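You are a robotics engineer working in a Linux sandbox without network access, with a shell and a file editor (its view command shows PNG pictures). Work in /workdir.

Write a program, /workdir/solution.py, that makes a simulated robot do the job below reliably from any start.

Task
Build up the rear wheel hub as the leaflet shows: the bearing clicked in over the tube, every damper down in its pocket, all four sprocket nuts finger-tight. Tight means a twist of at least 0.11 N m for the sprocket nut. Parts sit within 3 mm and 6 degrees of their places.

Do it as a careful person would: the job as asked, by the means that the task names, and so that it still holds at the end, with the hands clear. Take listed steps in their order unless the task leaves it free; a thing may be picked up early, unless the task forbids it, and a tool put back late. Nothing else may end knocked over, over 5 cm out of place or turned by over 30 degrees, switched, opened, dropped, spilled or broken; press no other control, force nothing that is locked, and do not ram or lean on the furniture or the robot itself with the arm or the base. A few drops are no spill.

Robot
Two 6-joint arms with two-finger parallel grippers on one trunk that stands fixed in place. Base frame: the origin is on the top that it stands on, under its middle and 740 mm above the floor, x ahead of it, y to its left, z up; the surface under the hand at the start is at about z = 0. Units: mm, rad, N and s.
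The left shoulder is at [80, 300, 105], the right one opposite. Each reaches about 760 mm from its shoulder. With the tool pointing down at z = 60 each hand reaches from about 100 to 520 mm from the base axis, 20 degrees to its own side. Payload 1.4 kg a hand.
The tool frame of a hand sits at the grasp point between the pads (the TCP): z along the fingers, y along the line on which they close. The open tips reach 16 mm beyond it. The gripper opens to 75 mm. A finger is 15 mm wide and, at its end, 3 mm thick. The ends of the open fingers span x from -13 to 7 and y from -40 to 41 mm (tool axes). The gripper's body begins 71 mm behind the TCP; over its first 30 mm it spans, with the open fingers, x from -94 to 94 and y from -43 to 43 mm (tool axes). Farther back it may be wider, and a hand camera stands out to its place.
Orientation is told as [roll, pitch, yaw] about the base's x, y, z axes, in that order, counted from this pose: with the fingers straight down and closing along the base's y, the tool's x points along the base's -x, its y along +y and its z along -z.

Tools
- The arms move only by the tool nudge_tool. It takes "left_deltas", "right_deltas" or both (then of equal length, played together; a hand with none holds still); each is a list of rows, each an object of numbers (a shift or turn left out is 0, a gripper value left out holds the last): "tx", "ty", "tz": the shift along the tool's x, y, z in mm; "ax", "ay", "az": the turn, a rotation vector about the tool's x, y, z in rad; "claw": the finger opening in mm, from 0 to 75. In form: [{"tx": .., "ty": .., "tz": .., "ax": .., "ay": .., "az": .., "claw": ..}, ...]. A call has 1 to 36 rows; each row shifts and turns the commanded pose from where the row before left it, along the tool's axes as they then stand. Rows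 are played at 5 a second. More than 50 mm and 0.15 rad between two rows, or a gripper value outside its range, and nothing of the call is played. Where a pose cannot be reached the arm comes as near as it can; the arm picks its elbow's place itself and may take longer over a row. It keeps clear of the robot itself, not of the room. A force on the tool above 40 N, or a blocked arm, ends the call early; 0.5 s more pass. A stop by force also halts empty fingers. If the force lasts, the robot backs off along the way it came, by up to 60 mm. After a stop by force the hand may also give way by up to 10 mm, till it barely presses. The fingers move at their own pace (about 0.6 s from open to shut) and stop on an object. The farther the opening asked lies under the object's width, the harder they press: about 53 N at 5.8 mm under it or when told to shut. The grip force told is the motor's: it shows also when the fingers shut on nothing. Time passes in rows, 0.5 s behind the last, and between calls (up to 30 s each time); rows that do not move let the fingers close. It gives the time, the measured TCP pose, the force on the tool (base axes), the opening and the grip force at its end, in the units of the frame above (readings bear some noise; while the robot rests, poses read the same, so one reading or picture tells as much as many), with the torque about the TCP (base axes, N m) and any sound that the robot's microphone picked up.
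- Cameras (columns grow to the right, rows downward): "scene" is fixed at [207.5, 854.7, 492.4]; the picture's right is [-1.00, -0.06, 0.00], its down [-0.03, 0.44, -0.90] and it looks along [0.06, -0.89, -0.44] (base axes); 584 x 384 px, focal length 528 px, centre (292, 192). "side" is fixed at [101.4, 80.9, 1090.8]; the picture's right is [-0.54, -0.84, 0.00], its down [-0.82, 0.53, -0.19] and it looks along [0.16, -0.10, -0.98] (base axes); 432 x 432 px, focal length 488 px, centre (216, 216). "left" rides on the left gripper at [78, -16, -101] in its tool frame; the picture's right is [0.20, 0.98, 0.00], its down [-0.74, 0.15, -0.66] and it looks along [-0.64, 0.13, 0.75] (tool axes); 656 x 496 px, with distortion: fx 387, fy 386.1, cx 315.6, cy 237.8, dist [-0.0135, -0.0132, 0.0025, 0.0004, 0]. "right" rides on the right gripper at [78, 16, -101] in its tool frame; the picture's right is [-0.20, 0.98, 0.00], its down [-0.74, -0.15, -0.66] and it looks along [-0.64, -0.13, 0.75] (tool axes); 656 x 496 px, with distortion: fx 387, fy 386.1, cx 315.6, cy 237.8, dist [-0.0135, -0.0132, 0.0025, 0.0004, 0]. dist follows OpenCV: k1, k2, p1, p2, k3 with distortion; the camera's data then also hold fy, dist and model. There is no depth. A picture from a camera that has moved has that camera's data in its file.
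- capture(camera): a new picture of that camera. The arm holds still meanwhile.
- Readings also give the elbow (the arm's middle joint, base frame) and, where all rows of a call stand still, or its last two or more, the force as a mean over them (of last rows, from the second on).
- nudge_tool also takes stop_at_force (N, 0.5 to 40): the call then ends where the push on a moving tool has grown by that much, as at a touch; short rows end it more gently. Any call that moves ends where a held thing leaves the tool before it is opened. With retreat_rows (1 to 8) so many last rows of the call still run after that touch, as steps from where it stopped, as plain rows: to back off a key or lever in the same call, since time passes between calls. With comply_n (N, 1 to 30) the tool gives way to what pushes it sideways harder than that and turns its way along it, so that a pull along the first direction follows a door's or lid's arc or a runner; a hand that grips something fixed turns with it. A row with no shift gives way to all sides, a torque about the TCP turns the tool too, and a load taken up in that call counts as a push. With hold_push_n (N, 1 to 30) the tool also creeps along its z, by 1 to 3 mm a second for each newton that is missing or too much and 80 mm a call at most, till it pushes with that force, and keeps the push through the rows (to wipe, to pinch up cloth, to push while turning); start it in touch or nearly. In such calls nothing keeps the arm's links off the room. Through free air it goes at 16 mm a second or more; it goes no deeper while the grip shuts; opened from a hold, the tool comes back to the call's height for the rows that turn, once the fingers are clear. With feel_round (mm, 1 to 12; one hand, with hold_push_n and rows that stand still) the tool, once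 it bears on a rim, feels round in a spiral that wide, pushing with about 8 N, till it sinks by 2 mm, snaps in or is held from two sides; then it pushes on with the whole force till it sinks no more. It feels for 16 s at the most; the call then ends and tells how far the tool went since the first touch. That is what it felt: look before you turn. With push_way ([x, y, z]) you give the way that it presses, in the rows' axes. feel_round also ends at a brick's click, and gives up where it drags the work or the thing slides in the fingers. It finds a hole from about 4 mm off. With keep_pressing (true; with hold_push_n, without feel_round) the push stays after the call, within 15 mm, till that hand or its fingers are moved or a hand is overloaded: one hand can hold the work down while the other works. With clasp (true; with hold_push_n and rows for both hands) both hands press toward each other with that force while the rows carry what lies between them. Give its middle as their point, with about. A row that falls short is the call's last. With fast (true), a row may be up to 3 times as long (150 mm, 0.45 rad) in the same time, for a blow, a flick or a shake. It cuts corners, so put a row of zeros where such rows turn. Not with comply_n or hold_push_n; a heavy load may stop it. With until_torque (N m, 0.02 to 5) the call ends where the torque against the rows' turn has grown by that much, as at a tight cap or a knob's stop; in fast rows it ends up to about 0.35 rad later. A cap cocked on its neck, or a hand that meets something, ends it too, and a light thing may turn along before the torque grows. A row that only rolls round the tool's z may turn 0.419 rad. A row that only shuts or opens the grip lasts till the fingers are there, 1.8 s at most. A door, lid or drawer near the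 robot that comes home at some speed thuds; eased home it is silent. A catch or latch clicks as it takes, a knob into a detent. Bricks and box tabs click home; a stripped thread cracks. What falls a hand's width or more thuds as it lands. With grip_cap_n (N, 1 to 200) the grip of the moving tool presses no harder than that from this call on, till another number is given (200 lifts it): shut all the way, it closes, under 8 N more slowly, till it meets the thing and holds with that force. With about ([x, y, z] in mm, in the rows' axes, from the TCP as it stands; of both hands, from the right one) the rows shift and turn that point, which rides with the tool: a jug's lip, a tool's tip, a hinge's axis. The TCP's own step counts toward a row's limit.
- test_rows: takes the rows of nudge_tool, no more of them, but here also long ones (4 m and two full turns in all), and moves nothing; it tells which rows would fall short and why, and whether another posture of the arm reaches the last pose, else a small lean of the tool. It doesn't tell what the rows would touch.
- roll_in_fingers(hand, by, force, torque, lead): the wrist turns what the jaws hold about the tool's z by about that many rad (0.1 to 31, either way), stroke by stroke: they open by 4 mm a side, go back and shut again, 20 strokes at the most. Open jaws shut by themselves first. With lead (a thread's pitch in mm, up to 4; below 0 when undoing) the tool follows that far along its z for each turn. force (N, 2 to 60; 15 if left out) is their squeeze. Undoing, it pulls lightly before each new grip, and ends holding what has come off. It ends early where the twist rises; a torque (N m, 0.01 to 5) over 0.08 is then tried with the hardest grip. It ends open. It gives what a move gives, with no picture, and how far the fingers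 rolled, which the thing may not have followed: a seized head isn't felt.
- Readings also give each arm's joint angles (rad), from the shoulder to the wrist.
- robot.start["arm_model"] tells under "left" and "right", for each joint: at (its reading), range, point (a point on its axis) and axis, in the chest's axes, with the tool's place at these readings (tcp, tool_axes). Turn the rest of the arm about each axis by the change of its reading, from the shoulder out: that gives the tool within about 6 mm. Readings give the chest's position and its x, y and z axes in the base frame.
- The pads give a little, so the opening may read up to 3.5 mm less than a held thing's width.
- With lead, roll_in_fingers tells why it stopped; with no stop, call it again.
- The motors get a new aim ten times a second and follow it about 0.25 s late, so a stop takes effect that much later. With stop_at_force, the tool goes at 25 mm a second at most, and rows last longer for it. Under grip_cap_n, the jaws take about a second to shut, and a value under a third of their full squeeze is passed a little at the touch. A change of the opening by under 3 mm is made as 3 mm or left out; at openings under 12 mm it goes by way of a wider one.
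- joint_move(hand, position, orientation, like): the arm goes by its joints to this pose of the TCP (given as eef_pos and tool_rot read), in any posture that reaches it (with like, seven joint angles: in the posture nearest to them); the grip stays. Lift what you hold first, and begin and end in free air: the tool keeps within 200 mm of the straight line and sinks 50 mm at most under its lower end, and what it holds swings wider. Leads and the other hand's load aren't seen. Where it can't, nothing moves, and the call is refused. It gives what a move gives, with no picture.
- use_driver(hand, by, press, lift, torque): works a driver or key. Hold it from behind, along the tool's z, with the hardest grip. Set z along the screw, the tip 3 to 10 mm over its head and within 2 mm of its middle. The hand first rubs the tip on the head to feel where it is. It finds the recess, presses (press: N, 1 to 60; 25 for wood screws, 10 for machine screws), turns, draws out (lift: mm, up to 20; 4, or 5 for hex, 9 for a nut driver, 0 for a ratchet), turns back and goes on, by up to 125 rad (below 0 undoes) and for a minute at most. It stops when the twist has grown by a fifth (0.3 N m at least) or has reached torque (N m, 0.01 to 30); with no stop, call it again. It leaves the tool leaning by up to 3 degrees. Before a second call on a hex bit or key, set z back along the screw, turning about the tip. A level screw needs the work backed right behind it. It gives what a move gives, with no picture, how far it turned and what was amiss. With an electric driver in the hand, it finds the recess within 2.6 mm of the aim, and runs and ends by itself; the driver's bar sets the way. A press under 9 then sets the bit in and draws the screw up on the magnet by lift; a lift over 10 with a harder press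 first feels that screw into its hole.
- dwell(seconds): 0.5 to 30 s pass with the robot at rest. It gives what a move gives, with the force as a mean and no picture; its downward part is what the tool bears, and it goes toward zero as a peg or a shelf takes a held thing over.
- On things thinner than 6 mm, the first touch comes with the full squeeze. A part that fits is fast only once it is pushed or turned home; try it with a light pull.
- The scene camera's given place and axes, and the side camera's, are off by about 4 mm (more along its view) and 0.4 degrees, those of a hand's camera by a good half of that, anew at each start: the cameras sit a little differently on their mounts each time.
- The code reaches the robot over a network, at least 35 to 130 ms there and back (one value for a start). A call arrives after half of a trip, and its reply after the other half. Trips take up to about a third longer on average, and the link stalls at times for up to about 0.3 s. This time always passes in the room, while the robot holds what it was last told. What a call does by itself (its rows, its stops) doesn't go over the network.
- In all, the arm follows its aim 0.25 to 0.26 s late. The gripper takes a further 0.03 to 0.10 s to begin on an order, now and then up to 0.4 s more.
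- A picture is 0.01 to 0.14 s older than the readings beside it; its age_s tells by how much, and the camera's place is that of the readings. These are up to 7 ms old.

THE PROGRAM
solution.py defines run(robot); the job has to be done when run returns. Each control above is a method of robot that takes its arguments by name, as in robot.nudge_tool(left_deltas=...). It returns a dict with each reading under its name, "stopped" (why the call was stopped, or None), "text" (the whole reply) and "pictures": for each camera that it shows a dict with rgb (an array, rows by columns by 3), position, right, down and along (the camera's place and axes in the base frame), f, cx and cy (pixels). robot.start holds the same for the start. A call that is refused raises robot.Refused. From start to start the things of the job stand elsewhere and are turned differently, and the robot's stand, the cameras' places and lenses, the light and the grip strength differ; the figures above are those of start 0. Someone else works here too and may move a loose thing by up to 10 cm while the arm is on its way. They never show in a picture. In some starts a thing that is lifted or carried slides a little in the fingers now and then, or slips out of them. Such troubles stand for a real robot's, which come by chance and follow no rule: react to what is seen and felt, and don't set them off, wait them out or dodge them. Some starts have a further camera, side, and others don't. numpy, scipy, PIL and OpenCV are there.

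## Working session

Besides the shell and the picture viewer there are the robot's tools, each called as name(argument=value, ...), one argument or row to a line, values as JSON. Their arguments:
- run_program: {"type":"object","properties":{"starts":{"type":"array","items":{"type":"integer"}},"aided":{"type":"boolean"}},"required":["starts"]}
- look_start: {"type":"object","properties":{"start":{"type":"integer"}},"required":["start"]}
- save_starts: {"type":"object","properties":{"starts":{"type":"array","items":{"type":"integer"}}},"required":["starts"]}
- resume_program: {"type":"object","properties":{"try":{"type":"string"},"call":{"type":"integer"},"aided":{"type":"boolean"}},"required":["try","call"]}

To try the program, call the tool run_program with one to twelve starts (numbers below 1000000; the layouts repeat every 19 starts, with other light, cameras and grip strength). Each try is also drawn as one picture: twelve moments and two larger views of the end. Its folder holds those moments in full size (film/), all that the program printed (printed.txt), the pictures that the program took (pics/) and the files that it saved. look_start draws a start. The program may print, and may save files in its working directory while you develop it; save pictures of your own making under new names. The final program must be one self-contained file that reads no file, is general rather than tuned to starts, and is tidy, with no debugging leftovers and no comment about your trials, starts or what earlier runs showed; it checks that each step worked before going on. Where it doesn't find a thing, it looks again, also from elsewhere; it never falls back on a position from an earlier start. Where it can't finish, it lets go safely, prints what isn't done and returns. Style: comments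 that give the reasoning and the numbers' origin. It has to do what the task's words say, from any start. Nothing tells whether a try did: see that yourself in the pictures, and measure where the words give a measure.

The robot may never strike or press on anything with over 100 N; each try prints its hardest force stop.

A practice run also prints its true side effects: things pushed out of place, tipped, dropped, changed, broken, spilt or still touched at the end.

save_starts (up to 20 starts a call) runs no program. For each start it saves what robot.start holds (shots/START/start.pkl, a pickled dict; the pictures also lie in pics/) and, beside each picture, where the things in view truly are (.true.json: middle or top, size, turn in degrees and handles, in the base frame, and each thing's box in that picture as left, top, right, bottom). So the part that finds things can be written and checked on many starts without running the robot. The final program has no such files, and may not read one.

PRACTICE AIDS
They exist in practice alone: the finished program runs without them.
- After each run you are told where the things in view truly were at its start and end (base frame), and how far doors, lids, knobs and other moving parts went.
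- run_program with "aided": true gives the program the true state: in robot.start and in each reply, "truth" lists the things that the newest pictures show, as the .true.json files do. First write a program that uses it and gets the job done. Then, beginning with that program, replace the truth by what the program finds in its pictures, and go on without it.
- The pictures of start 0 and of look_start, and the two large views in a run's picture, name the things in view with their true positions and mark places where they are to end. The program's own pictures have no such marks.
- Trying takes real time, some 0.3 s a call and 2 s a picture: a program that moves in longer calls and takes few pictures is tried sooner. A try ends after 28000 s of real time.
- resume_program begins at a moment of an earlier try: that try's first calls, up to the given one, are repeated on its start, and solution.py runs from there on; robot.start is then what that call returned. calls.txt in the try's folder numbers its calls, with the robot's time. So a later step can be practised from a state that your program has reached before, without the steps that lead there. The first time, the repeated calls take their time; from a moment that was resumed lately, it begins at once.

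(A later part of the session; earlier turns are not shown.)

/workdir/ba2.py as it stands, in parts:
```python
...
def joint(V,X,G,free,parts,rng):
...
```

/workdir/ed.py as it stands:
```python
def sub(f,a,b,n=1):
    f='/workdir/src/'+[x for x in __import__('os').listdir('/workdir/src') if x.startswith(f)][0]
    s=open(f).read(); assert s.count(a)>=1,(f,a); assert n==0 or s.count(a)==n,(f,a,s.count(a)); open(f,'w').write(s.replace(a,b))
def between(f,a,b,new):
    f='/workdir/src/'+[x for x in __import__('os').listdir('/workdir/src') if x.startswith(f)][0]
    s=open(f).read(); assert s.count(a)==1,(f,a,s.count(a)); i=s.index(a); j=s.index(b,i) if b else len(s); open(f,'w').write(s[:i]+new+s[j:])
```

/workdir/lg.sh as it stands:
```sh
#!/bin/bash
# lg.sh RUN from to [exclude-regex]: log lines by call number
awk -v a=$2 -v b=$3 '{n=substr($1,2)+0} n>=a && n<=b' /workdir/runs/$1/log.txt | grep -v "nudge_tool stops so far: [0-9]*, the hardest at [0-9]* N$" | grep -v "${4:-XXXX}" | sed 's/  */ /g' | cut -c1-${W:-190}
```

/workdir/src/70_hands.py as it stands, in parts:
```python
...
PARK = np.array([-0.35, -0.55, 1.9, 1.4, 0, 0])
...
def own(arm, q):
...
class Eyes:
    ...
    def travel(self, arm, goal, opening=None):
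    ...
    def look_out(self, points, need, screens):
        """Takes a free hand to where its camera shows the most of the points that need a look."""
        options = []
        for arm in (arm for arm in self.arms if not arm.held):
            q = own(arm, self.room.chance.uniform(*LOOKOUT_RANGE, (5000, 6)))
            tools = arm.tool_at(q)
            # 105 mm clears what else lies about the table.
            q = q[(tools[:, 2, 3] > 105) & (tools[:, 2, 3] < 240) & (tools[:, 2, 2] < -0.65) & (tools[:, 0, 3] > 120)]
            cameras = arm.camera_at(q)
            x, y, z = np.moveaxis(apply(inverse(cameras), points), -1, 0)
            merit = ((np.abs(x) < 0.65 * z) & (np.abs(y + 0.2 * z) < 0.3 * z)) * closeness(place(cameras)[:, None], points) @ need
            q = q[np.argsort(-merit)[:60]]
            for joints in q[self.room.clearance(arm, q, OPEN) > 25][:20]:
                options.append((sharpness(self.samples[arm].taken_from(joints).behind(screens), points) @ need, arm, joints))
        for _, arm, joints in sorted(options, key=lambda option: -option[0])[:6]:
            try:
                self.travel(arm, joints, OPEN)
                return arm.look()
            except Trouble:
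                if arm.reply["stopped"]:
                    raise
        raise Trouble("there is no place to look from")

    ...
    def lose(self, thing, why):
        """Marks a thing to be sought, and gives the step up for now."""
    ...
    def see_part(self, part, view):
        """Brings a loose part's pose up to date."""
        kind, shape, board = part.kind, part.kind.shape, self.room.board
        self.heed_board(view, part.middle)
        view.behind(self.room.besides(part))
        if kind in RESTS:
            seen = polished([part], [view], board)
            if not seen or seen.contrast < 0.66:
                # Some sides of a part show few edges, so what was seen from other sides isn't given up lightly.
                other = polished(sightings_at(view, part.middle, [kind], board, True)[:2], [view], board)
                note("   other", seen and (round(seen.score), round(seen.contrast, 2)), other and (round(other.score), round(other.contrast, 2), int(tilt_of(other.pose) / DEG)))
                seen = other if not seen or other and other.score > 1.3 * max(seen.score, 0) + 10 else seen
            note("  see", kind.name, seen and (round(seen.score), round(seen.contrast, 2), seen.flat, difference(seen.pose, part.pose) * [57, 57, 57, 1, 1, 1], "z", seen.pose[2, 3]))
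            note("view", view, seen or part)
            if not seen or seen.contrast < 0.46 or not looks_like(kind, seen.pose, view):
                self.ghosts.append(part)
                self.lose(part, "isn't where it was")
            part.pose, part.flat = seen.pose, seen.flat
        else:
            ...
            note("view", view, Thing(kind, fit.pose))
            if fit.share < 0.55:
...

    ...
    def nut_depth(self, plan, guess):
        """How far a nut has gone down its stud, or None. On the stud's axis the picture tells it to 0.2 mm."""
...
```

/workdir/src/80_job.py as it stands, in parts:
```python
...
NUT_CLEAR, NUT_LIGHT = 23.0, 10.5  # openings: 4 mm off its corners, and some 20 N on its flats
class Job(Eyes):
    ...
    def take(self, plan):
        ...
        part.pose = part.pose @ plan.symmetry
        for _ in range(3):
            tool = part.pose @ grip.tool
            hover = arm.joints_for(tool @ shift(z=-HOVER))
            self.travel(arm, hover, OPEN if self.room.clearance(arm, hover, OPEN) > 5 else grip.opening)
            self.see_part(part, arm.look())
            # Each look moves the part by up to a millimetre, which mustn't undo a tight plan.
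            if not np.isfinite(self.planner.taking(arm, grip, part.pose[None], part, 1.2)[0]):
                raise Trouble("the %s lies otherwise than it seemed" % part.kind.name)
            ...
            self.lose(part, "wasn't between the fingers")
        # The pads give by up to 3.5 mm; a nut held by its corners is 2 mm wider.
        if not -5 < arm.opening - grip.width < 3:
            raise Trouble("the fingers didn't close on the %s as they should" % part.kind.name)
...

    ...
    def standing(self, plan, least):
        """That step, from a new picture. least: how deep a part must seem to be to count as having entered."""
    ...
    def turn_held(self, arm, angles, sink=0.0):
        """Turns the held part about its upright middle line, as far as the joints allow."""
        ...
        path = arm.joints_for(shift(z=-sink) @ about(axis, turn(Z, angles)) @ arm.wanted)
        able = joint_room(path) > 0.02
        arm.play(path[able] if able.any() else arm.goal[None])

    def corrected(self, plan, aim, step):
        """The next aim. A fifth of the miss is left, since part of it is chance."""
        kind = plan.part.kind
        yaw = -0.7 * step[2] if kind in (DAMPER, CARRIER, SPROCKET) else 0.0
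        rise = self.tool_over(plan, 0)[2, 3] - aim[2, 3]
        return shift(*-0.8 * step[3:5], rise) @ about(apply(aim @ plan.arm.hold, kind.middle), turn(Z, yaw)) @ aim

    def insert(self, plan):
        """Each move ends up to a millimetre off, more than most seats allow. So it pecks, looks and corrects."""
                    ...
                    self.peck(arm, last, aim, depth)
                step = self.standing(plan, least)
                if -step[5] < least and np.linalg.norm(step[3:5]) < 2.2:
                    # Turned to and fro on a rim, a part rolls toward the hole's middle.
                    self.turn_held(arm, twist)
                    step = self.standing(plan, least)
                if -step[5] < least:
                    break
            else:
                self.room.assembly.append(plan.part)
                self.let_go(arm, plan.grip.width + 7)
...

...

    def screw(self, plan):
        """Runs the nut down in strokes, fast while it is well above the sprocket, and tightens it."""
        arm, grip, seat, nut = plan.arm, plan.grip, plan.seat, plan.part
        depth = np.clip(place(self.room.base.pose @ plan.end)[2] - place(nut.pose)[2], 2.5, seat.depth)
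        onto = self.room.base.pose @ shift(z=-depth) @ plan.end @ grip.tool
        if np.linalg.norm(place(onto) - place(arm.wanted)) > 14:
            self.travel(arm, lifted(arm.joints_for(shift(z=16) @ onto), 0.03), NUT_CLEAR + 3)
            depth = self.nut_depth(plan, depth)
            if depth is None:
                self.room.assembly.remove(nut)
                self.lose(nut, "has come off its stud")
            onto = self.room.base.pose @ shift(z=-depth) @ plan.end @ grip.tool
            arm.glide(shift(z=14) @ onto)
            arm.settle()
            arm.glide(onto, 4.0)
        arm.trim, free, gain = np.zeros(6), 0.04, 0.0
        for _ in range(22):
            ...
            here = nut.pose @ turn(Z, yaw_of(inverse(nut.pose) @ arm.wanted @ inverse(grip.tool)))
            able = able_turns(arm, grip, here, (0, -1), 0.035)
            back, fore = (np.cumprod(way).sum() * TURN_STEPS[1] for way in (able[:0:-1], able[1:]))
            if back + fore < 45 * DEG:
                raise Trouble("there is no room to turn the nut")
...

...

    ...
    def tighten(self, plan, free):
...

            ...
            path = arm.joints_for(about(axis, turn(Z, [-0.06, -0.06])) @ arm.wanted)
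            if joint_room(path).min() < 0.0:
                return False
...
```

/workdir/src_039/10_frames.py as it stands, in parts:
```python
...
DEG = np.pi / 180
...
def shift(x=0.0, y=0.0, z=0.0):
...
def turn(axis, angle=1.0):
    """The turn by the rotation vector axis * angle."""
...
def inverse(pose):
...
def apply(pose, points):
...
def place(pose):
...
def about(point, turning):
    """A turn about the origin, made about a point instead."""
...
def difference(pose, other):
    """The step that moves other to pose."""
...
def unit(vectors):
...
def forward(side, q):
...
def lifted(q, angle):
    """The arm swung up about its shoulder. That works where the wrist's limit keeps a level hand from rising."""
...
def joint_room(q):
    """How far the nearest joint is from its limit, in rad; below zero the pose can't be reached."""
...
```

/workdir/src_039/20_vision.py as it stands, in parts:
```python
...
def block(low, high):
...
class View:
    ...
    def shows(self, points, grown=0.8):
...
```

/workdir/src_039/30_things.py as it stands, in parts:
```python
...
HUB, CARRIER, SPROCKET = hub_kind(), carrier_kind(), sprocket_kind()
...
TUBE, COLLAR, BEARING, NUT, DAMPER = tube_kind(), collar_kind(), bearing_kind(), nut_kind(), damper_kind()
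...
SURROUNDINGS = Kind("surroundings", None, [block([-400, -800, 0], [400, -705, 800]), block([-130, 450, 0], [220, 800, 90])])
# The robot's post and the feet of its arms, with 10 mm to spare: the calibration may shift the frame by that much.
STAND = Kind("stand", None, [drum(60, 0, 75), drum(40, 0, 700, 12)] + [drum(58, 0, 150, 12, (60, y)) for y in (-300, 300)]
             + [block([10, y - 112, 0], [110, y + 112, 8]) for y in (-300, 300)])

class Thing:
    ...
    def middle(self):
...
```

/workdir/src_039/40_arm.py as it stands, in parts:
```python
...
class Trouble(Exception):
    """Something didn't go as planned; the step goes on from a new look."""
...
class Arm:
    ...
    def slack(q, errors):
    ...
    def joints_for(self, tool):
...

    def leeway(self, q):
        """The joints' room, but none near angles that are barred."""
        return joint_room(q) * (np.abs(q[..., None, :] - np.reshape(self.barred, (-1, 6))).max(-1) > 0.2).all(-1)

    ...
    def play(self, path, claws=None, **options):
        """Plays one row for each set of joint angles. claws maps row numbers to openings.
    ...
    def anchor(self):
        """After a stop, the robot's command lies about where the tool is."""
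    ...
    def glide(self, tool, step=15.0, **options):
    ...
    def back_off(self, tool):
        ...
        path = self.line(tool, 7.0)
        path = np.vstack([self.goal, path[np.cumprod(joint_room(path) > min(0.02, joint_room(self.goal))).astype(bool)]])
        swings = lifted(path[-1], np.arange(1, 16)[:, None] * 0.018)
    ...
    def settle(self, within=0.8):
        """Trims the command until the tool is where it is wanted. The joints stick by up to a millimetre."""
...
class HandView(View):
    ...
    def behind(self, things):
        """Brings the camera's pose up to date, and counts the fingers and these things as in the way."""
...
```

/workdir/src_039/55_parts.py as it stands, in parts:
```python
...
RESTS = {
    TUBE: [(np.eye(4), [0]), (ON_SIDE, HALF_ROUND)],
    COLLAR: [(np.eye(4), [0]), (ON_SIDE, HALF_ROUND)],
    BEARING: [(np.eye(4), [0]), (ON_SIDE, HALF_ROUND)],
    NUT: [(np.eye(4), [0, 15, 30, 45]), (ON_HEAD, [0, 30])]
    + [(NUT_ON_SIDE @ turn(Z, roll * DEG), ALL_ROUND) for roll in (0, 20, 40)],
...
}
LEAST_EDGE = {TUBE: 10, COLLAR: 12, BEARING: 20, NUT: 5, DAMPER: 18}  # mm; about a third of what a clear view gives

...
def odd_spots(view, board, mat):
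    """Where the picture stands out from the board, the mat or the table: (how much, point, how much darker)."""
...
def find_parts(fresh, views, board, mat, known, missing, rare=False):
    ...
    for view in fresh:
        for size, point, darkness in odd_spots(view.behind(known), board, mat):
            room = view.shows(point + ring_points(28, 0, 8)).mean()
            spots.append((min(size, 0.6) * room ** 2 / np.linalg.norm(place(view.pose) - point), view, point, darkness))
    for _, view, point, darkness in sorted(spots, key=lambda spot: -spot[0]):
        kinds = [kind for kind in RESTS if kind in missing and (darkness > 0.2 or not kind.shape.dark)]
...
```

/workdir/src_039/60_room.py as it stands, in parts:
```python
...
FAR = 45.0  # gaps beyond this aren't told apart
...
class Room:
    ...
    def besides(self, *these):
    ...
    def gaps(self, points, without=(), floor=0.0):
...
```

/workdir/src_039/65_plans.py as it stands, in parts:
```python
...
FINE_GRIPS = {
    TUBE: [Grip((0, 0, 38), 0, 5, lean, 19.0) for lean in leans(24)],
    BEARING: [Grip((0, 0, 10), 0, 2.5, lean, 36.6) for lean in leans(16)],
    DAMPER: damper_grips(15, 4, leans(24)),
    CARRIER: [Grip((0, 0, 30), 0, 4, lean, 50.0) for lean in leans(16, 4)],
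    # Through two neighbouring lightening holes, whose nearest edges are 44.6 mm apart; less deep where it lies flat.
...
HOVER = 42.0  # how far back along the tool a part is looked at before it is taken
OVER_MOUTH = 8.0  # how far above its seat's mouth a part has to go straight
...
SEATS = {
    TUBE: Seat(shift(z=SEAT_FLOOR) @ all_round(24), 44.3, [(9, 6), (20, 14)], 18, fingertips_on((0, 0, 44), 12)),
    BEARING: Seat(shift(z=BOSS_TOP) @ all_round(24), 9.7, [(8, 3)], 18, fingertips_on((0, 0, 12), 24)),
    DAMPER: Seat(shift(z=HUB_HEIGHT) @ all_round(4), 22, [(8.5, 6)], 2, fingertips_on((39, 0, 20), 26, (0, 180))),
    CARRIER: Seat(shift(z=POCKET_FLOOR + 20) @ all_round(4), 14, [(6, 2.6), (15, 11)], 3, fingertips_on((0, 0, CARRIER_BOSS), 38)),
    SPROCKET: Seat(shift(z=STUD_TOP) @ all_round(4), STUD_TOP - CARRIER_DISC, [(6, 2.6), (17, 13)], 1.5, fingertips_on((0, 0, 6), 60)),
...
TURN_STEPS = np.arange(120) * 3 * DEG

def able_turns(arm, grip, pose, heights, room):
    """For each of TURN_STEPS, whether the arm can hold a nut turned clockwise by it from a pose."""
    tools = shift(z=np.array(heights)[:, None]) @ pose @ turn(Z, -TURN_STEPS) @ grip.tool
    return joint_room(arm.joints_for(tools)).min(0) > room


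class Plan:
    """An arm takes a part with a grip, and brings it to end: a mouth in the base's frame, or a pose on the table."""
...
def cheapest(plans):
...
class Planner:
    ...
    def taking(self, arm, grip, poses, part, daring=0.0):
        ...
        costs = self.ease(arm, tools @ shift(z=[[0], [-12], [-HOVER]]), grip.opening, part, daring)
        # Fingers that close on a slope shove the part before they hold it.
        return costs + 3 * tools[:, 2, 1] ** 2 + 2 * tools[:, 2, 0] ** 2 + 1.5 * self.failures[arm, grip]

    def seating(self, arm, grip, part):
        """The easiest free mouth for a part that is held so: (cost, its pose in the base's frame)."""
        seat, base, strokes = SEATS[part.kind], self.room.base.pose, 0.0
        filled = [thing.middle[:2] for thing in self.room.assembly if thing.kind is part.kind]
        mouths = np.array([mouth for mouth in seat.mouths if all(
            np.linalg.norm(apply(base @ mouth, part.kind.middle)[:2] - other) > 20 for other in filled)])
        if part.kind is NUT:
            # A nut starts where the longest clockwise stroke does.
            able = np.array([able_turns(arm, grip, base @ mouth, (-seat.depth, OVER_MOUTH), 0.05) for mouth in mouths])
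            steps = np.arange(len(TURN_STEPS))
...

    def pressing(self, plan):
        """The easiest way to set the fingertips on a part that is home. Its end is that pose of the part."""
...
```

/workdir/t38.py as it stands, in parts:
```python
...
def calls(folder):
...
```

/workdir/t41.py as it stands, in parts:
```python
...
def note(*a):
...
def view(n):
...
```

```bash
cd /workdir && grep -a -h -A2 "took nut" runs/03[89]*/log.txt | grep -a "took nut\|held nut" | sed 's/  */ /g' | cut -c1-110 | paste - - | sort -k5 -n | awk '{$1="";$2="";print}' | cut -c1-150 | tail -32; W=170 ./lg.sh 039_start119 523 540 "at \[\|base "; python3 cr.py 039_start119 30 537 540 544
```

```text
  took nut 13.8 [ 0.03 0.15 -0.04 0.02 0.55 -1.12] [670 2233s] held nut 0.8 58 0.76 [-0.04 -0.73 0.95 0.01 0.12 0.32] 13.8
  took nut 13.8 [ 0.93 0.54 0.38 -0.01 3.92 0.34] [918 2982s] held nut 0.7 78 0.79 [ 0.41 -0.31 -0.67 1.23 -0.49 -0.17] 13.8
  took nut 13.9 [-0.3 0.01 -0.11 0.6 0.38 0.74] [285 694s] held nut 0.65 51 0.69 [ 0.42 0.09 0.84 0.03 0.45 -0.15] 13.9
  took nut 13.9 [-0.08 0.03 -0.11 -0.21 -0.73 0.24] [372 1161s] held nut 0.61 35 0.6 [-0.04 -0.25 0.42 1.34 0.09 0.36] 13.9
  took nut 13.9 [-0.46 0.22 0.05 0.3 -0.75 0.1 ] [380 1238s] held nut 0.53 38 0.63 [-0.12 -2.1 0.1 -0.18 -0.15 0.04] 13.9
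  took nut 13.9 [ 0.15 0.04 -0.19 -0.55 0.2 -0.32] [399 1276s] held nut 0.75 39 0.63 [ 0.04 -1.1 0.15 0.29 0.25 -0.15] 13.9
  took nut 13.9 [-0.05 0.06 0.07 -0.01 0.31 0.61] [414 1371s] held nut 0.79 70 0.86 [-0.16 0.76 1.85 -2.39 0.21 -0.26] 13.9
  took nut 13.9 [ 0.14 -0.07 0.05 -0.16 0.34 0.45] [432 1527s] held nut 0.79 56 0.79 [-0.21 -0.56 -1.64 -2.05 -0.24 0.01] 13.9
  took nut 13.9 [ 0.07 -0.01 0.1 0.08 -0.06 -0.39] [463 1630s] held nut 0.53 30 0.59 [ 0.05 -0.72 -0.47 -1.51 -0.13 -0.08] 13.9
  took nut 13.9 [-0.05 -0.14 -0.21 -0.24 -0.07 0.23] [503 1688s] held nut 0.68 45 0.66 [ 0.21 -0.01 0.99 -0.37 0.21 -0.11] 13.9
  took nut 15.1 [-0.19 0.02 -0.08 -0.84 0.44 0.08] [527 2208s] held nut 0.74 73 0.78 [ 0.43 -2.09 0.14 0.2 0.34 -0.28] 15.0
  took nut 15.1 [ 0.14 0. -0.09 -0.55 -0.75 0.18] [528 1989s] held nut 0.59 34 0.58 [ 0.26 0.36 -0.02 1.3 0.31 0.05] 14.8
  took nut 15.1 [-0.06 0.02 -0.18 -0.63 0.34 -0.07] [612 2452s] held nut 0.6 46 0.64 [ 1.12 0.06 -0.91 0.91 1.24 0.03] 15.3
  took nut 15.3 [ 0.04 -0.07 0.16 0.51 0.28 -0.15] [316 795s] held nut 0.61 39 0.63 [-0.17 -1.01 -0.71 0.05 -0.32 0.03] 13.7
  took nut 15.3 [ 0.17 0.22 -0.24 0.58 -0.1 -0.98] [471 1297s] held nut 0.67 77 0.74 [ 0.22 -1.42 0.37 -0.51 0.34 -0.29] 15.3
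  took nut 15.3 [ 0.03 -0.17 0.16 0.13 1.11 -1.06] [501 1822s] held nut 0.64 40 0.62 [-0.44 -1.44 -1.81 -1.99 -0.63 0.1 ] 15.3
  took nut 15.3 [ 0.05 0.18 -0.11 -0.42 -0.24 0.05] [572 2271s] held nut 0.76 77 0.86 [-0.28 0.69 -0.4 -0.66 0.11 -0.18] 15.3
  took nut 15.3 [ 0.16 -0.18 0.06 0.26 0.12 -0.5 ] [612 2392s] held nut 0.57 38 0.6 [-0.29 1.9 0.19 -0.52 -0.41 -0.27] 15.3
  took nut 15.4 [-0.31 0.01 -0.01 0.57 0.39 -0.24] [285 808s] held nut 0.66 59 0.68 [-0. -1.72 3.91 0.56 0.61 -0.03] 15.4
  took nut 15.4 [ 0.05 0.19 -0.27 0.12 0.63 0.29] [551 2148s] held nut 0.71 68 0.71 [-0.29 -0.15 0.55 -1.02 -0.27 -0.51] 15.4
  took nut 15.5 [-0.04 0.15 -0.15 -1.38 0.65 -0.07] [368 998s] took nut 13.9 [ 0.23 0.23 0.06 0.46 -0.52 0.96]
  took nut 15.5 [ 0.12 0.12 -0.11 0.68 -0.21 -0.59] [366 995s] held nut 0.62 64 0.69 [-0.19 -1.19 -1.85 -0.05 0.24 -0.26] 15.5
  took nut 15.5 [ 0.27 -0.19 -0.26 -0.74 0.71 -1.31] [467 1583s] held nut 0.6 61 0.71 [-0.02 1.54 -1.25 -1.46 -0.23 0.23] 15.5
  took nut 15.5 [ 1.5 -0.22 0.2 1.42 6.41 1.41] [487 1644s] held nut 0.64 58 0.7 [ 0.12 -2.39 1.07 2.93 -0.27 0.1 ] 15.5
  took nut 15.6 [ 0.01 0.07 -0.22 0.22 0.83 -0.68] [412 1510s] held nut 0.54 51 0.62 [ 0.42 -0.79 -0.78 0.98 0.37 0.06] 15.6
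  took nut 15.6 [ 0.17 0.27 0.18 -1.82 1.06 -0.79] [537 1714s] held nut 0.59 66 0.7 [-0.63 -1.1 3.4 1.24 -0.55 -0.39] 15.6
  took nut 15.8 [ 0.09 -0.03 0.14 0.34 -0.43 -0.48] [338 947s] took nut 15.8 [-0.01 0.15 0.14 0.22 0.11 -0.8 ]
  took nut 15.8 [ 0.24 0.16 0.2 -0.22 0.67 -1.39] [436 1525s] took nut 13.7 [-0.06 0.17 -0.01 -0.2 0.41 0.33]
  took nut 15.8 [-0.14 0.07 0.08 -0.77 -0.71 -0.45] [593 2244s] held nut 0.58 63 0.73 [-0.01 2.91 3.05 -1.07 0.16 0.1 ] 15.8
  took nut 15.8 [ 2.45 0.12 0.13 0.54 10.72 1.2 ] [617 2306s] held nut 0.59 72 0.76 [ 0.03 -1.28 1.7 1.09 -0.5 -0.15] 15.8
  took nut 16.0 [ 0.21 0.21 0.08 -0.8 0.74 -0.34] [514 2052s] held nut 0.68 90 0.82 [ 0.18 1.6 2.3 -1.7 -0.19 -0.26] 16.0
  took nut 16.0 [ 0.1 -0.14 0.08 -0.34 -0.53 1.65] [534 2096s] held nut 0.62 58 0.68 [ 0.13 0.62 -0.08 -0.25 0.44 -0.39] 16.0
[523 1685s] checkpoint left4
[523 1685s] PLAN nut [ 477. -340. 18.] 0 right lean 0 cost 2.87 True [ 32. -32. 48.]
[528 1694s] board 0.93 37 [ 2.56 -4.03 -0. ]
[528 1695s] see nut (77, 0.86, True, array([ 0.11, -0.18, -2.5 , -0.07, 1.1 , 0.19]), 'z', 11.878963899749387)
[535 1711s] took nut 15.6 [ 0.17 0.27 0.18 -1.82 1.06 -0.79]
[537 1714s] held nut 0.59 66 0.7 [-0.63 -1.1 3.4 1.24 -0.55 -0.39] 15.6
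[537 1714s] onward True 6.84 [ 32. -32. 48.] 0
[540 1722s] held nut 0.55 64 0.69 [ 0.2 -0.49 -0.29 -0.13 0.01 -0.14] 15.6
```

View /workdir/v/a.png

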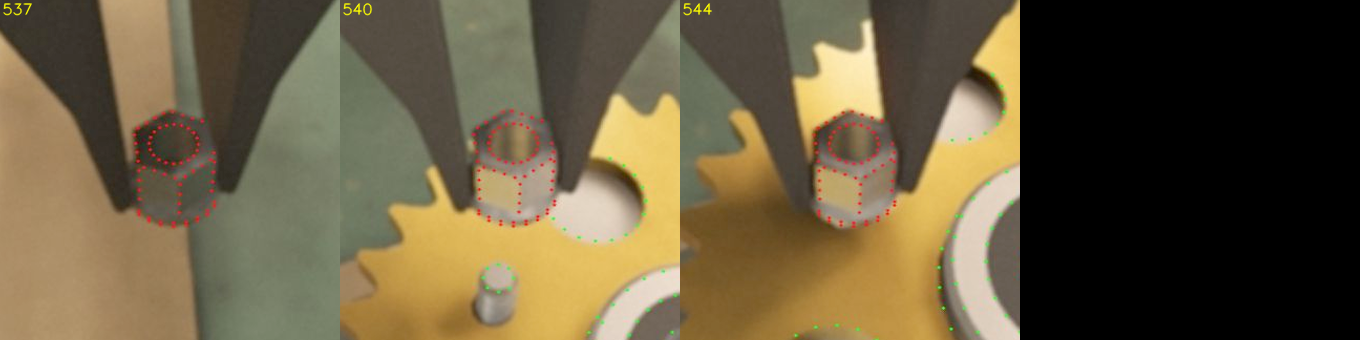

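```bash
cd /workdir && grep -a -B4 "> nudge_tool.*left the tool" runs/03[5-9]*/log.txt | grep -av "at \[\|base \|^--" | sed 's/  */ /g; s/runs.//; s/.log.txt//' | cut -c1-170
```

```text
035_start47-[81 513s] see bearing 263 0.88 True True [-0.21 -0.08 0. 1.22 0.32 0.38] z 13.4
035_start47-[87 521s] took bearing 35.8 [ 0.1 -0.03 0.23 0.66 -0.24 -0.87]
035_start47-[89 525s] held bearing 0.57 178 0.67 [-0.26 -0.12 0.04 -0.92 0.06 0.28] 35.8
035_start47-[89 525s] onward True 2.59 [ 0. 0. 72.] 0
035_start47:[91 527s] > nudge_tool heard: thud / stopped in row 6 (left hand): the held thing left the tool; the commanded pose is now the measured one
036_start57-[427 1689s] nut depth 7.48 guess 7.52 0.66 0.74 13.0 0.04
036_start57-[429 1714s] stroke 204 0 True 13.6 0.03
036_start57-[430 1716s] nut depth 8.14 guess 8.19 0.67 0.73 13.6 0.03
036_start57:[432 1741s] > nudge_tool stopped in row 11 (left hand): the held thing left the tool; the commanded pose is now the measured one
038_start80-[665 2794s] nut depth 10.94 guess 10.91 0.59 0.74 12.6 0.02
038_start80-[667 2832s] stroke 219 3 True 13.9 0.03
038_start80-[668 2834s] nut depth 11.48 guess 11.72 0.63 0.76 13.9 0.03
038_start80:[670 2875s] > nudge_tool stopped in row 10 (right hand): the held thing left the tool; the commanded pose is now the measured one
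038_start82-[67 234s] checkpoint left12
038_start82-[67 235s] PLAN bearing [ 222. -172. 19.] 0 right lean -8 cost 2.9 True [ 0. 0. 72.]
038_start82-[72 248s] see bearing (211, 0.79, True, array([ 0.02, -0.08, -0. , 2.61, 1.84, -0.64]), 'z', 12.674798898594947)
038_start82-[78 255s] took bearing 35.4 [-0.22 -0.15 0.01 -0.04 0.12 -0. ]
038_start82:[79 258s] > nudge_tool stopped in row 6 (right hand): the held thing left the tool; the commanded pose is now the measured one
038_start82-[277 668s] took sprocket 48.5 [-0.67 0.02 -0.23 0.68 -1.14 0.08]
038_start82-[279 673s] wide 0.32 41 0.46 -> 0.92 287 0.85
038_start82-[279 673s] held sprocket 0.92 287 0.85 [-0.86 4.07 0.3 -0.56 0.21 3.85] 47.8
038_start82-[279 673s] onward True 1.57 [ 0. 0. 44.] 0
038_start82:[281 678s] > nudge_tool stopped in row 16 (left hand): the held thing left the tool; the commanded pose is now the measured one
039_start119-[424 1169s] took sprocket 48.3 [ 0.04 -0.04 0.19 0.08 0.08 -0.04]
039_start119-[426 1176s] wide 0.29 16 0.42 -> 0.92 255 0.8
039_start119-[426 1176s] held sprocket 0.92 255 0.8 [ 0.72 3.56 -0.33 -0.11 0.25 3.15] 47.6
039_start119-[426 1176s] onward True 1.49 [ 0. 0. 44.] 0
039_start119:[428 1181s] > nudge_tool stopped in row 8 (left hand): the held thing left the tool; the commanded pose is now the measured one
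039_start125-[279 814s] checkpoint left6
039_start125-[279 814s] PLAN sprocket [395. 329. 29.] 0 left lean -4 cost 2.7 True [ 0. 0. 44.]
039_start125-[282 819s] see sprocket 0.92 144.46 [ 0.01 0.09 -0.19 -1.53 -0.36 -1.28]
039_start125-[286 830s] took sprocket 48.2 [-0.31 -0.06 0.01 -0.63 -0.39 0.63]
039_start125:[287 834s] > nudge_tool stopped in row 6 (left hand): the held thing left the tool; the commanded pose is now the measured one
039_start125-[338 947s] TROUBLE the fingers didn't close on the nut as they should
039_start125-[340 949s] PLAN nut [124. -71. 6.] 0 left lean -8 cost 3.86 True [-32. 32. 48.]
039_start125-[345 958s] see nut (61, 0.72, True, array([-0.2 , 0.43, -1.31, 0.5 , -7.46, 0.54]), 'z', 0.6039892327878839)
039_start125-[351 964s] took nut 15.5 [-0.04 0.15 -0.15 -1.38 0.65 -0.07]
039_start125:[352 966s] > nudge_tool stopped in row 5 (left hand): the held thing left the tool; the commanded pose is now the measured one
039_start128-[316 948s] checkpoint left6
039_start128-[316 949s] PLAN sprocket [400. 322. 29.] 0 left lean -8 cost 2.79 True [ 0. 0. 44.]
039_start128-[319 954s] see sprocket 0.89 135.03 [-0.02 0.05 -0.38 -3.44 -2.81 -1.8 ]
039_start128-[324 962s] took sprocket 49.0 [-0.35 -0. -0.11 -0.03 -1.83 0.03]
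039_start128:[325 965s] > nudge_tool stopped in row 6 (left hand): the held thing left the tool; the commanded pose is now the measured one
039_start130-[89 466s] checkpoint left12
039_start130-[89 466s] PLAN bearing [ 89. -68. 6.] 0 right lean 0 cost 2.78 True [ 0. 0. 72.]
039_start130-[92 472s] see bearing (161, 0.68, True, array([-0.05, 0.17, -0. , 3.84, 2.27, -0.8 ]), 'z', -0.3404408129104774)
039_start130-[96 477s] took bearing 35.6 [ 0.09 0.01 0.17 0.98 -0.06 -1.06]
039_start130:[97 479s] > nudge_tool stopped in row 5 (right hand): the held thing left the tool; the commanded pose is now the measured one
```

```bash
cd /workdir && cat > e2.py <<'EOF'
from ed import *
sub('30','''             + [block([10, y - 112, 0], [110, y + 112, 8]) for y in (-300, 300)])''','''             + [block([10, y - 112, 0], [110, y + 112, 76]) for y in (-300, 300)])''')
sub('30','''# The robot's post and the feet of its arms, with 10 mm to spare: the calibration may shift the frame by that much.
''','''# The robot's post and the feet of its arms, with 10 mm to spare: the calibration may shift the frame by that much.
# A foot's plate is thin, but the robot counts the room over it as its body, up to the first joint.
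''')
sub('40','''    def leeway(self, q):
        """The joints' room, but none near angles that are barred."""
        return joint_room(q) * (np.abs''','''    def spare(self, q):
        """The joints' room. The robot heeds their readings, but it is their true angles that meet the stops."""
        return np.minimum(joint_room(q), joint_room(q + self.slack(q, self.errors)) + 0.01)

    def leeway(self, q):
        """That room, but none near angles that are barred."""
        return self.spare(q) * (np.abs''')
sub('40','''np.cumprod(joint_room(path) > min(0.02, joint_room(self.goal)))''','''np.cumprod(self.spare(path) > min(0.02, self.spare(self.goal)))''')
sub('40','''        for _ in range(3):
            error = difference(forward(self.side, self.goal), self.told)
''','''        for _ in range(3):
            # Friction reads as up to 0.3 N m. More is a touch far behind the fingertips.
            if np.linalg.norm(self.reply[self.name + "_ft_torque"]) > 1.2:
                self.barred.append(self.goal)
                raise Trouble("the %s hand bears on something" % self.name)
            error = difference(forward(self.side, self.goal), self.told)
''')
sub('65','''def able_turns(arm, grip, pose, heights, room):
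    """For each of TURN_STEPS, whether the arm can hold a nut turned clockwise by it from a pose."""
    tools = shift(z=np.array(heights)[:, None]) @ pose @ turn(Z, -TURN_STEPS) @ grip.tool
    return joint_room(arm.joints_for(tools)).min(0) > room
''','''def turning_room(arm, grip, pose, heights):
    """For each of TURN_STEPS, the joints' room with a nut that is turned clockwise by it from a pose."""
    tools = shift(z=np.array(heights)[:, None]) @ pose @ turn(Z, -TURN_STEPS) @ grip.tool
    return arm.spare(arm.joints_for(tools)).min(0)
''')
sub('65','''    def seating(self, arm, grip, part):
        """The easiest free mouth for a part that is held so: (cost, its pose in the base's frame)."""
        seat, base, strokes = SEATS[part.kind], self.room.base.pose, 0.0
        filled = [thing.middle[:2] for thing in self.room.assembly if thing.kind is part.kind]
        mouths = np.array([mouth for mouth in seat.mouths if all(
''','''    def seating(self, arm, grip, part, mouths=None):
        """The easiest free mouth for a part that is held so: (cost, its pose in the base's frame)."""
        seat, base, strokes = SEATS[part.kind], self.room.base.pose, 0.0
        filled = [thing.middle[:2] for thing in self.room.assembly if thing.kind is part.kind and thing is not part]
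        mouths = np.array([mouth for mouth in mouths or seat.mouths if all(
''')
sub('65','''able_turns(arm, grip, base @ mouth, (-seat.depth, OVER_MOUTH), 0.05) for''','''turning_room(arm, grip, base @ mouth, (-seat.depth, OVER_MOUTH)) > 0.05 for''')
sub('65','''    def pressing(self, plan):''','''    def regripping(self, plan):
        """The easiest way to get hold again of a nut that is on its stud, or None."""
        plans = []
        for arm in self.arms:
            for grip in FINE_GRIPS[NUT]:
                cost, mouth = self.seating(arm, grip, plan.part, [plan.end])
                plans.append(Plan(cost + self.failures[arm, grip], plan.part, arm, grip, np.eye(4), mouth, True))
        return cheapest(plans)

    def pressing(self, plan):''')
sub('65','''        # Fingers that close on a slope shove the part before they hold it.
        return costs + 3''','''        # The camera should have a clear sight of the part from where the hand hovers.
        able = np.isfinite(costs)
        if able.any():
            eyes, middles = place(tools[able] @ shift(z=-HOVER) @ inverse(arm.fingers)), apply(poses[able], part.kind.middle[None])[:, 0]
            sight = middles + np.linspace(0.1, 0.6, 6)[:, None, None] * (eyes - middles)
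            costs[able] += np.clip(6 - self.room.gaps(sight, [part], -FAR).min(0), 0, 7)
        # Fingers that close on a slope shove the part before they hold it.
        return costs + 3''')
sub('70','''        view.behind(self.room.besides(part))
        if kind in RESTS:
''','''        if view.behind(self.room.besides(part)).shows(apply(part.pose, kind.points)).mean() < 0.3:
            return  # it is hidden from here, so the fingers will have to tell
        if kind in RESTS:
''')
sub('70','''            q = q[(tools[:, 2, 3] > 105) & (tools[:, 2, 3] < 240) & (tools[:, 2, 2] < -0.65) & (tools[:, 0, 3] > 120)]
''','''            q = q[(tools[:, 2, 3] > 105) & (tools[:, 2, 3] < 240) & (tools[:, 2, 2] < -0.65) & (tools[:, 0, 3] > 120) & (arm.spare(q) > 0.03)]
''')
sub('55','''        for size, point, darkness in odd_spots(view.behind(known), board, mat):
            room =''','''        for size, point, darkness in odd_spots(view.behind(known), board, mat):
            if point[0] > FARTHEST:
                continue
            room =''')
sub('55','''LEAST_EDGE = {''','''FARTHEST = 555.0  # a hand that points down reaches 520 mm; beyond lie the leaflet's drawings and chipped paint
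LEAST_EDGE = {''')
sub('80','''a nut held by its corners is 2 mm wider.
        if not -5 < arm.opening - grip.width < 3:''','''a nut held by its flange is 4 mm wider.
        if not -5 < arm.opening - grip.width < 4:''')
sub('80','''able = joint_room(path) > 0.02''','''able = arm.spare(path) > 0.02''')
sub('80','''            if joint_room(path).min() < 0.0:''','''            if arm.spare(path).min() < 0.0:''')
sub('80','''            able = able_turns(arm, grip, here, (0, -1), 0.035)
            back, fore = (np.cumprod(way).sum() * TURN_STEPS[1] for way in (able[:0:-1], able[1:]))
''','''            rooms = turning_room(arm, grip, here, (0, -1))
            back, fore = (np.cumprod(way[1:] > np.minimum(way[:-1], 0.035)).sum() * TURN_STEPS[1] for way in (np.roll(rooms[::-1], 1), rooms))
''')
sub('80','''        arm, grip, seat, nut = plan.arm, plan.grip, plan.seat, plan.part
        depth = np.clip(place(self.room.base.pose @ plan.end)[2] - place(nut.pose)[2], 2.5, seat.depth)
        onto = self.room.base.pose @ shift(z=-depth) @ plan.end @ grip.tool
        if np.linalg.norm(place(onto) - place(arm.wanted)) > 14:
            self.travel(arm, lifted(arm.joints_for(shift(z=16) @ onto), 0.03), NUT_CLEAR + 3)
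            depth = self.nut_depth(plan, depth)
            if depth is None:
                self.room.assembly.remove(nut)
                self.lose(nut, "has come off its stud")
            onto = self.room.base.pose @ shift(z=-depth) @ plan.end @ grip.tool
            arm.glide(shift(z=14) @ onto)
            arm.settle()
            arm.glide(onto, 4.0)
        arm.trim, free, gain''','''        seat, nut = plan.seat, plan.part
        depth = np.clip(place(self.room.base.pose @ plan.end)[2] - place(nut.pose)[2], 2.5, seat.depth)
        if np.linalg.norm(place(nut.pose @ plan.grip.tool) - place(plan.arm.wanted)) > 14:
            self.plan = plan = self.planner.regripping(plan) or plan
            depth = self.back_to_nut(plan, depth)
        arm, grip = plan.arm, plan.grip
        arm.trim, free, gain''')
sub('80','''    def screw(self, plan):''','''    def back_to_nut(self, plan, depth):
        """Sets the open fingers around a nut that was left on its stud. Returns how far down that it is."""
        arm = plan.arm
        self.travel(arm, lifted(arm.joints_for(self.room.base.pose @ shift(z=16 - depth) @ plan.end @ plan.grip.tool), 0.03), NUT_CLEAR + 3)
        depth = self.nut_depth(plan, depth)
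        if depth is None:
            self.room.assembly.remove(plan.part)
            self.lose(plan.part, "has come off its stud")
        onto = self.room.base.pose @ shift(z=-depth) @ plan.end @ plan.grip.tool
        arm.glide(shift(z=14) @ onto)
        arm.settle()
        arm.glide(onto, 4.0)
        return depth

    def screw(self, plan):''')
between('80','''    def corrected(self, plan, aim, step):''','''    def insert(self, plan):''','''    def corrected(self, plan, aim, step):
        """The next aim. A fifth of the miss is left, since part of it is chance, and so is a slant of 1.5 degrees."""
        kind, held, mouth = plan.part.kind, aim @ plan.arm.hold, self.room.base.pose @ plan.end
        foot, slant = apply(held, kind.middle * [1, 1, 0]), np.cross(held[:3, 2], mouth[:3, 2])
        turning = unit(slant) * max(np.linalg.norm(slant) - 1.5 * DEG, 0) - 0.7 * step[2] * Z * (kind in (DAMPER, CARRIER, SPROCKET))
        return shift(*-0.8 * step[3:5], mouth[2, 3] - foot[2]) @ about(foot, turn(turning)) @ aim

''')
sub('80','''                step = self.standing(plan, least)
                if -step[5] < least and np.linalg.norm(step[3:5]) < 2.2:
                    # Turned to and fro on a rim, a part rolls toward the hole's middle.
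                    self.turn_held(arm, twist)
                    step = self.standing(plan, least)
                if -step[5] < least:
                    break
''','''                step = self.standing(plan, least)
                entered = -step[5] > least
                if not entered and np.linalg.norm(step[3:5]) < 2.2:
                    # Turned to and fro on a rim, a part rolls toward the hole's middle.
                    self.turn_held(arm, twist)
                    entered = -self.standing(plan, least)[5] > least
                if not entered:
                    break
''')
EOF
python3 e2.py && python3 lint.py | grep -v "^unused [a-z]* in"; python3 - <<'EOF'
import pickle
d=pickle.load(open('/workdir/runs/039_start128/calls.pkl','rb'))
print({k:v for k,v in d[2].items() if 'joint' in k or 'rot' in k or 'eef' in k})
EOF
ls dev; cat build.py
```

```text
unused globals ['NUT_ON_SIDE', '_io', '_load', '_os', '_sys']
unused methods ['persistent_id']
unread attrs []
unknown []
{'left_eef_pos': [397.7, 298.9, 120.0], 'left_tool_rot': [0.002, 0.002, 0.003], 'left_joint angles': [0.003, 0.429, 0.0, 1.319, 1.393, 1.573, 0.007], 'right_eef_pos': [399.5, -298.1, 130.9], 'right_tool_rot': [0.004, -0.007, -0.002], 'right_joint angles': [0.003, 0.433, 0.0, 1.272, 1.429, 1.569, 0.005]}
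collect.py
e1.py
e2.py
e3.py
e4.py
e5.py
e6.py
record.py
import glob,sys,re
parts=[open(f).read().rstrip('\n') for f in sorted(glob.glob('/workdir/src/[0-9]*.py'))]
s='\n\n\n'.join(parts)+'\n'
if 'final' in sys.argv:
    s=re.sub(r'(?m)^ *note\(.*\)\n','',s)
else:
    for f in sys.argv[1:]: s+='\n\n'+open(f).read()
    s+=open('/workdir/dev/record.py').read()
open('/workdir/solution.py','w').write(s)
compile(s,'solution.py','exec')
```

```bash
cd /workdir && cat > dev/e7.py <<'EOF'
def _build(self):
    arm = self.arms[0]; robot = arm.robot
    def show(tag): note(tag, arm.joints, arm.reply['time_s'], arm.reply['right_eef_pos'], arm.reply['right_tool_rot'], arm.reply['right_joint angles'], arm.reply['right_gripper_width'], arm.reply['text'][:150].replace('\n', ' / '))
    def sync():
        try:
            arm.take(robot.joint_move(hand='right', position=arm.reply['right_eef_pos'], orientation=arm.reply['right_tool_rot'], like=arm.reply['right_joint angles']))
            show('synced'); arm.anchor()
        except robot.Refused as e:
            note('refused', e)
    arm.play(arm.filled([PARK]), {0: 30}); show('park')
    sync()
    for target in ([0.3, 0.1, 1.5, 1.62, 0.1, 0.5], [0.5, 0.45, 1.1, 1.45, 0.1, 2.15], [0.0, 0.62, 1.25, 1.2, 0.0, -1.9]):
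        try:
            arm.play(arm.filled([np.array(target)]))
        except Trouble as t:
            note('trouble', t)
        show('at'); sync()
        try:
            arm.play(arm.filled([lifted(arm.goal, 0.1) - [0, 0, 0, 0.1, 0, 0.1]])); show('relaxed'); note(arm.goal - arm.joints)
        except Trouble as t:
            note('trouble2', t)
Job.build = _build
EOF
python3 build.py dev/e7.py
```

```text
(no output)
```

run_program(
  starts=[128],
  aided=true,
)

```text
start 128: the program ran to its end; ended at 27 s after 15 calls; force stops 0; side effects: none; picture: runs/040_start128/film.png
truly, at the start (base frame, mm): long distance tube middle [182.0, -61.0, 22.0], turned 26.0 degrees; black rubber damper middle [388.0, -122.0, 22.0], turned 38.0 degrees; black rubber damper middle [460.0, 1.0, 22.0], turned -118.0 degrees; black rubber damper middle [291.0, -301.0, 22.0], turned -171.0 degrees; black rubber damper middle [449.0, -274.0, 22.0], turned 114.0 degrees; sprocket carrier middle [280.0, 220.0, 33.0], turned -90.0 degrees; gold sprocket middle [392.0, 332.0, 29.0], turned -90.0 degrees; short black axle collar middle [224.0, -215.0, 24.0], turned -21.0 degrees; orange wheel bearing middle [201.0, -163.0, 13.0], turned -42.0 degrees; sprocket nut middle [477.0, 121.0, 19.0], turned -34.0 degrees; sprocket nut middle [473.0, -128.0, 19.0], turned -76.0 degrees; sprocket nut middle [255.0, -60.0, 19.0], turned 9.0 degrees; sprocket nut middle [337.0, -307.0, 19.0], turned -85.0 degrees; rear wheel hub middle [315.0, 60.0, 49.0], turned -90.0 degrees; hub parts board middle [350.0, 60.0, 13.0], turned -90.0 degrees; hub leaflet middle [616.0, 62.0, 133.0], turned -89.0 degrees
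truly, at the end (base frame, mm): long distance tube middle [182.0, -61.0, 22.0], turned 26.0 degrees; black rubber damper middle [388.0, -122.0, 22.0], turned 38.0 degrees; black rubber damper middle [460.0, 1.0, 22.0], turned -118.0 degrees; black rubber damper middle [291.0, -301.0, 22.0], turned -171.0 degrees; black rubber damper middle [449.0, -274.0, 22.0], turned 114.0 degrees; sprocket carrier middle [280.0, 220.0, 33.0], turned -90.0 degrees; gold sprocket middle [392.0, 332.0, 29.0], turned -90.0 degrees; short black axle collar middle [224.0, -215.0, 24.0], turned -21.0 degrees; orange wheel bearing middle [201.0, -163.0, 13.0], turned -42.0 degrees; sprocket nut middle [477.0, 121.0, 19.0], turned -34.0 degrees; sprocket nut middle [255.0, -60.0, 19.0], turned 9.0 degrees; sprocket nut middle [337.0, -307.0, 19.0], turned -85.0 degrees; rear wheel hub middle [315.0, 60.0, 49.0], turned -90.0 degrees; orange shop t-shirt middle [408.0, 633.0, 44.0], its own corners (two of the hem, then the upper outer ends) [[400.0, 727.0, 3.0], [426.0, 623.0, 2.0], [279.0, 714.0, 12.0], [467.0, 702.0, 1.0]], the middle of its top edge [376.0, 523.0, 5.0], 12% lying open; hub parts board middle [350.0, 60.0, 13.0], turned -90.0 degrees
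```

```bash
cd /workdir && cut -c1-400 runs/040_start128/log.txt
```

```text
[1 1s] park [-0.35 -0.55  1.9   1.41  0.01  0.01] 1.8 [206.8, -351.7, 202.4] [0.005, -0.38, -0.335] [-0.344, -0.553, 0.0, 1.902, 1.41, 1.562, -0.009] 29.5 time_s: 1.8 / left_eef_pos: [397.7, 298.9, 120.1] / left_tool_rot: [0.002, 0.002, 0.003] / left_contact_force: [0.0, -0.7, -0.4] / left_ft_torque: [0.01, -0.0
[2 1s] synced [-0.34 -0.55  1.9   1.41  0.01  0.01] 2.6 [206.7, -351.3, 202.2] [0.007, -0.38, -0.339] [-0.344, -0.553, 0.0, 1.904, 1.412, 1.56, -0.005] 29.5 time_s: 2.6 / left_eef_pos: [397.7, 298.9, 120.1] / left_tool_rot: [0.002, 0.002, 0.003] / left_contact_force: [-0.4, -0.2, -0.3] / left_ft_torque: [-0.04, -0
[3 2s]     > nudge_tool right hand out of reach, approached as far as the arm can: row 6 (row 6: joint 4 at its end (1 is at the shoulder); short by 8.0 mm and 0.07 rad)
[3 2s] trouble the right hand can't get there
[3 2s] at [ 0.05 -0.16  1.67  1.51  0.06  0.31] 4.4 [266.0, -294.2, 196.8] [0.019, -0.134, 0.358] [0.045, -0.161, 0.0, 1.669, 1.511, 1.511, -0.311] 29.5 time_s: 4.4 / left_eef_pos: [397.7, 299.0, 120.1] / left_tool_rot: [0.002, 0.002, 0.003] / left_contact_force: [0.0, 0.3, -0.3] / left_ft_torque: [0.0, -0.01,
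[4 3s] synced [ 0.05 -0.16  1.67  1.51  0.06  0.31] 5.2 [266.9, -294.1, 196.6] [0.018, -0.139, 0.358] [0.045, -0.164, 0.0, 1.672, 1.506, 1.511, -0.311] 29.5 time_s: 5.2 / left_eef_pos: [397.7, 298.9, 120.1] / left_tool_rot: [0.002, 0.002, 0.003] / left_contact_force: [-0.4, -0.6, 0.9] / left_ft_torque: [-0.01, 0.0
[5 4s] relaxed [ 0.05 -0.26  1.67  1.42  0.06  0.21] 6.3 [278.2, -289.2, 217.1] [-0.01, -0.323, 0.269] [0.045, -0.26, 0.0, 1.667, 1.415, 1.511, -0.211] 29.5 time_s: 6.3 / left_eef_pos: [397.7, 298.9, 120.1] / left_tool_rot: [0.002, 0.002, 0.003] / left_contact_force: [0.6, -0.2, -0.5] / left_ft_torque: [0.01, -0.0
[5 4s] [-0.   -0.    0.   -0.01 -0.   -0.  ]
[6 6s]     > nudge_tool right hand out of reach, approached as far as the arm can: row 18 (row 18: joint 6 at its end (1 is at the shoulder); short by 15.0 mm and 0.105 rad)
[6 6s] trouble the right hand can't get there
[6 6s] at [0.48 0.42 1.13 1.44 0.1  2.05] 10.4 [449.4, -121.5, 175.6] [-0.182, -0.014, 2.539] [0.483, 0.417, 0.0, 1.127, 1.443, 1.475, -2.047] 29.5 time_s: 10.4 / left_eef_pos: [397.7, 299.0, 120.1] / left_tool_rot: [0.002, 0.002, 0.003] / left_contact_force: [-0.1, -0.3, -0.6] / left_ft_torque: [-0.01, -
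[7 7s] synced [0.48 0.42 1.13 1.44 0.1  2.05] 11.2 [449.7, -121.3, 175.8] [-0.183, -0.014, 2.539] [0.483, 0.417, 0.0, 1.127, 1.44, 1.473, -2.047] 29.5 time_s: 11.2 / left_eef_pos: [397.7, 298.9, 120.1] / left_tool_rot: [0.002, 0.002, 0.003] / left_contact_force: [-1.1, -0.2, -0.8] / left_ft_torque: [0.01, -0
[8 8s] relaxed [0.48 0.32 1.13 1.34 0.1  1.95] 12.3 [458.4, -119.5, 222.5] [-0.361, 0.042, 2.442] [0.482, 0.316, 0.0, 1.133, 1.344, 1.473, -1.951] 29.5 time_s: 12.3 / left_eef_pos: [397.7, 298.9, 120.1] / left_tool_rot: [0.002, 0.002, 0.003] / left_contact_force: [-0.6, 0.4, 0.0] / left_ft_torque: [0.02, 0.02
[8 8s] [ 0.    0.   -0.01 -0.   -0.   -0.  ]
[9 12s] at [-0.    0.62  1.25  1.2   0.   -1.89] 19.3 [516.9, -258.6, 66.8] [0.07, 0.024, -1.892] [-0.002, 0.621, 0.0, 1.246, 1.201, 1.569, 1.892] 29.5 time_s: 19.3 / left_eef_pos: [397.7, 299.0, 120.1] / left_tool_rot: [0.002, 0.002, 0.003] / left_contact_force: [0.8, -0.9, -0.8] / left_ft_torque: [-0.01, -0
[10 13s] synced [-0.    0.62  1.25  1.2   0.   -1.89] 20.1 [516.3, -258.6, 66.2] [0.066, 0.023, -1.894] [0.0, 0.621, 0.0, 1.25, 1.201, 1.571, 1.894] 29.5 time_s: 20.1 / left_eef_pos: [397.7, 299.0, 120.1] / left_tool_rot: [0.002, 0.002, 0.003] / left_contact_force: [-0.1, -0.8, -0.1] / left_ft_torque: [-0.01, -
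[11 14s] relaxed [-0.    0.52  1.25  1.1   0.   -1.99] 21.1 [545.0, -259.7, 116.7] [0.246, 0.112, -1.978] [0.0, 0.522, 0.0, 1.253, 1.098, 1.567, 1.991] 29.5 time_s: 21.1 / left_eef_pos: [397.7, 299.0, 120.1] / left_tool_rot: [0.002, 0.002, 0.003] / left_contact_force: [-0.3, 0.3, -0.5] / left_ft_torque: [-0.01, -0
[11 14s] [-0. -0. -0.  0. -0. -0.]
[15 18s] end
```

```bash
cd /workdir && cat > dev/e7.py <<'EOF'
def _build(self):
    for arm in self.arms:
      arm.play(arm.filled([own(arm, PARK)]), {0: 23})
    for arm in self.arms:
      for base in ([0.6, 0.35, 1.05],):
        for sway, roll in ((0.17, 0), (0.17, 0.8), (0.17, 1.4), (0.17, 1.7), (0.17, 2.0), (0, 2.0), (-0.17, 2.0), (-0.1, -1.0), (-0.1, -1.6), (-0.1, -2.0), (0.15, -2.0)):
          try:
            arm.play(arm.filled([own(arm, np.array([*base, 1.35, sway, roll]))]))
            arm.play(arm.filled([own(arm, np.array([*base, 1.525, sway, roll]))] * 3))
            note(arm.name, sway, roll, 1000 * (arm.joints - arm.goal), arm.reply[arm.name + '_ft_torque'], arm.reply[arm.name + '_contact_force'])
          except Trouble as t:
            note('trouble', t)
      arm.play(arm.filled([own(arm, PARK)]), {0: 23})
Job.build = _build
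EOF
python3 build.py dev/e7.py
```

```text
(no output)
```

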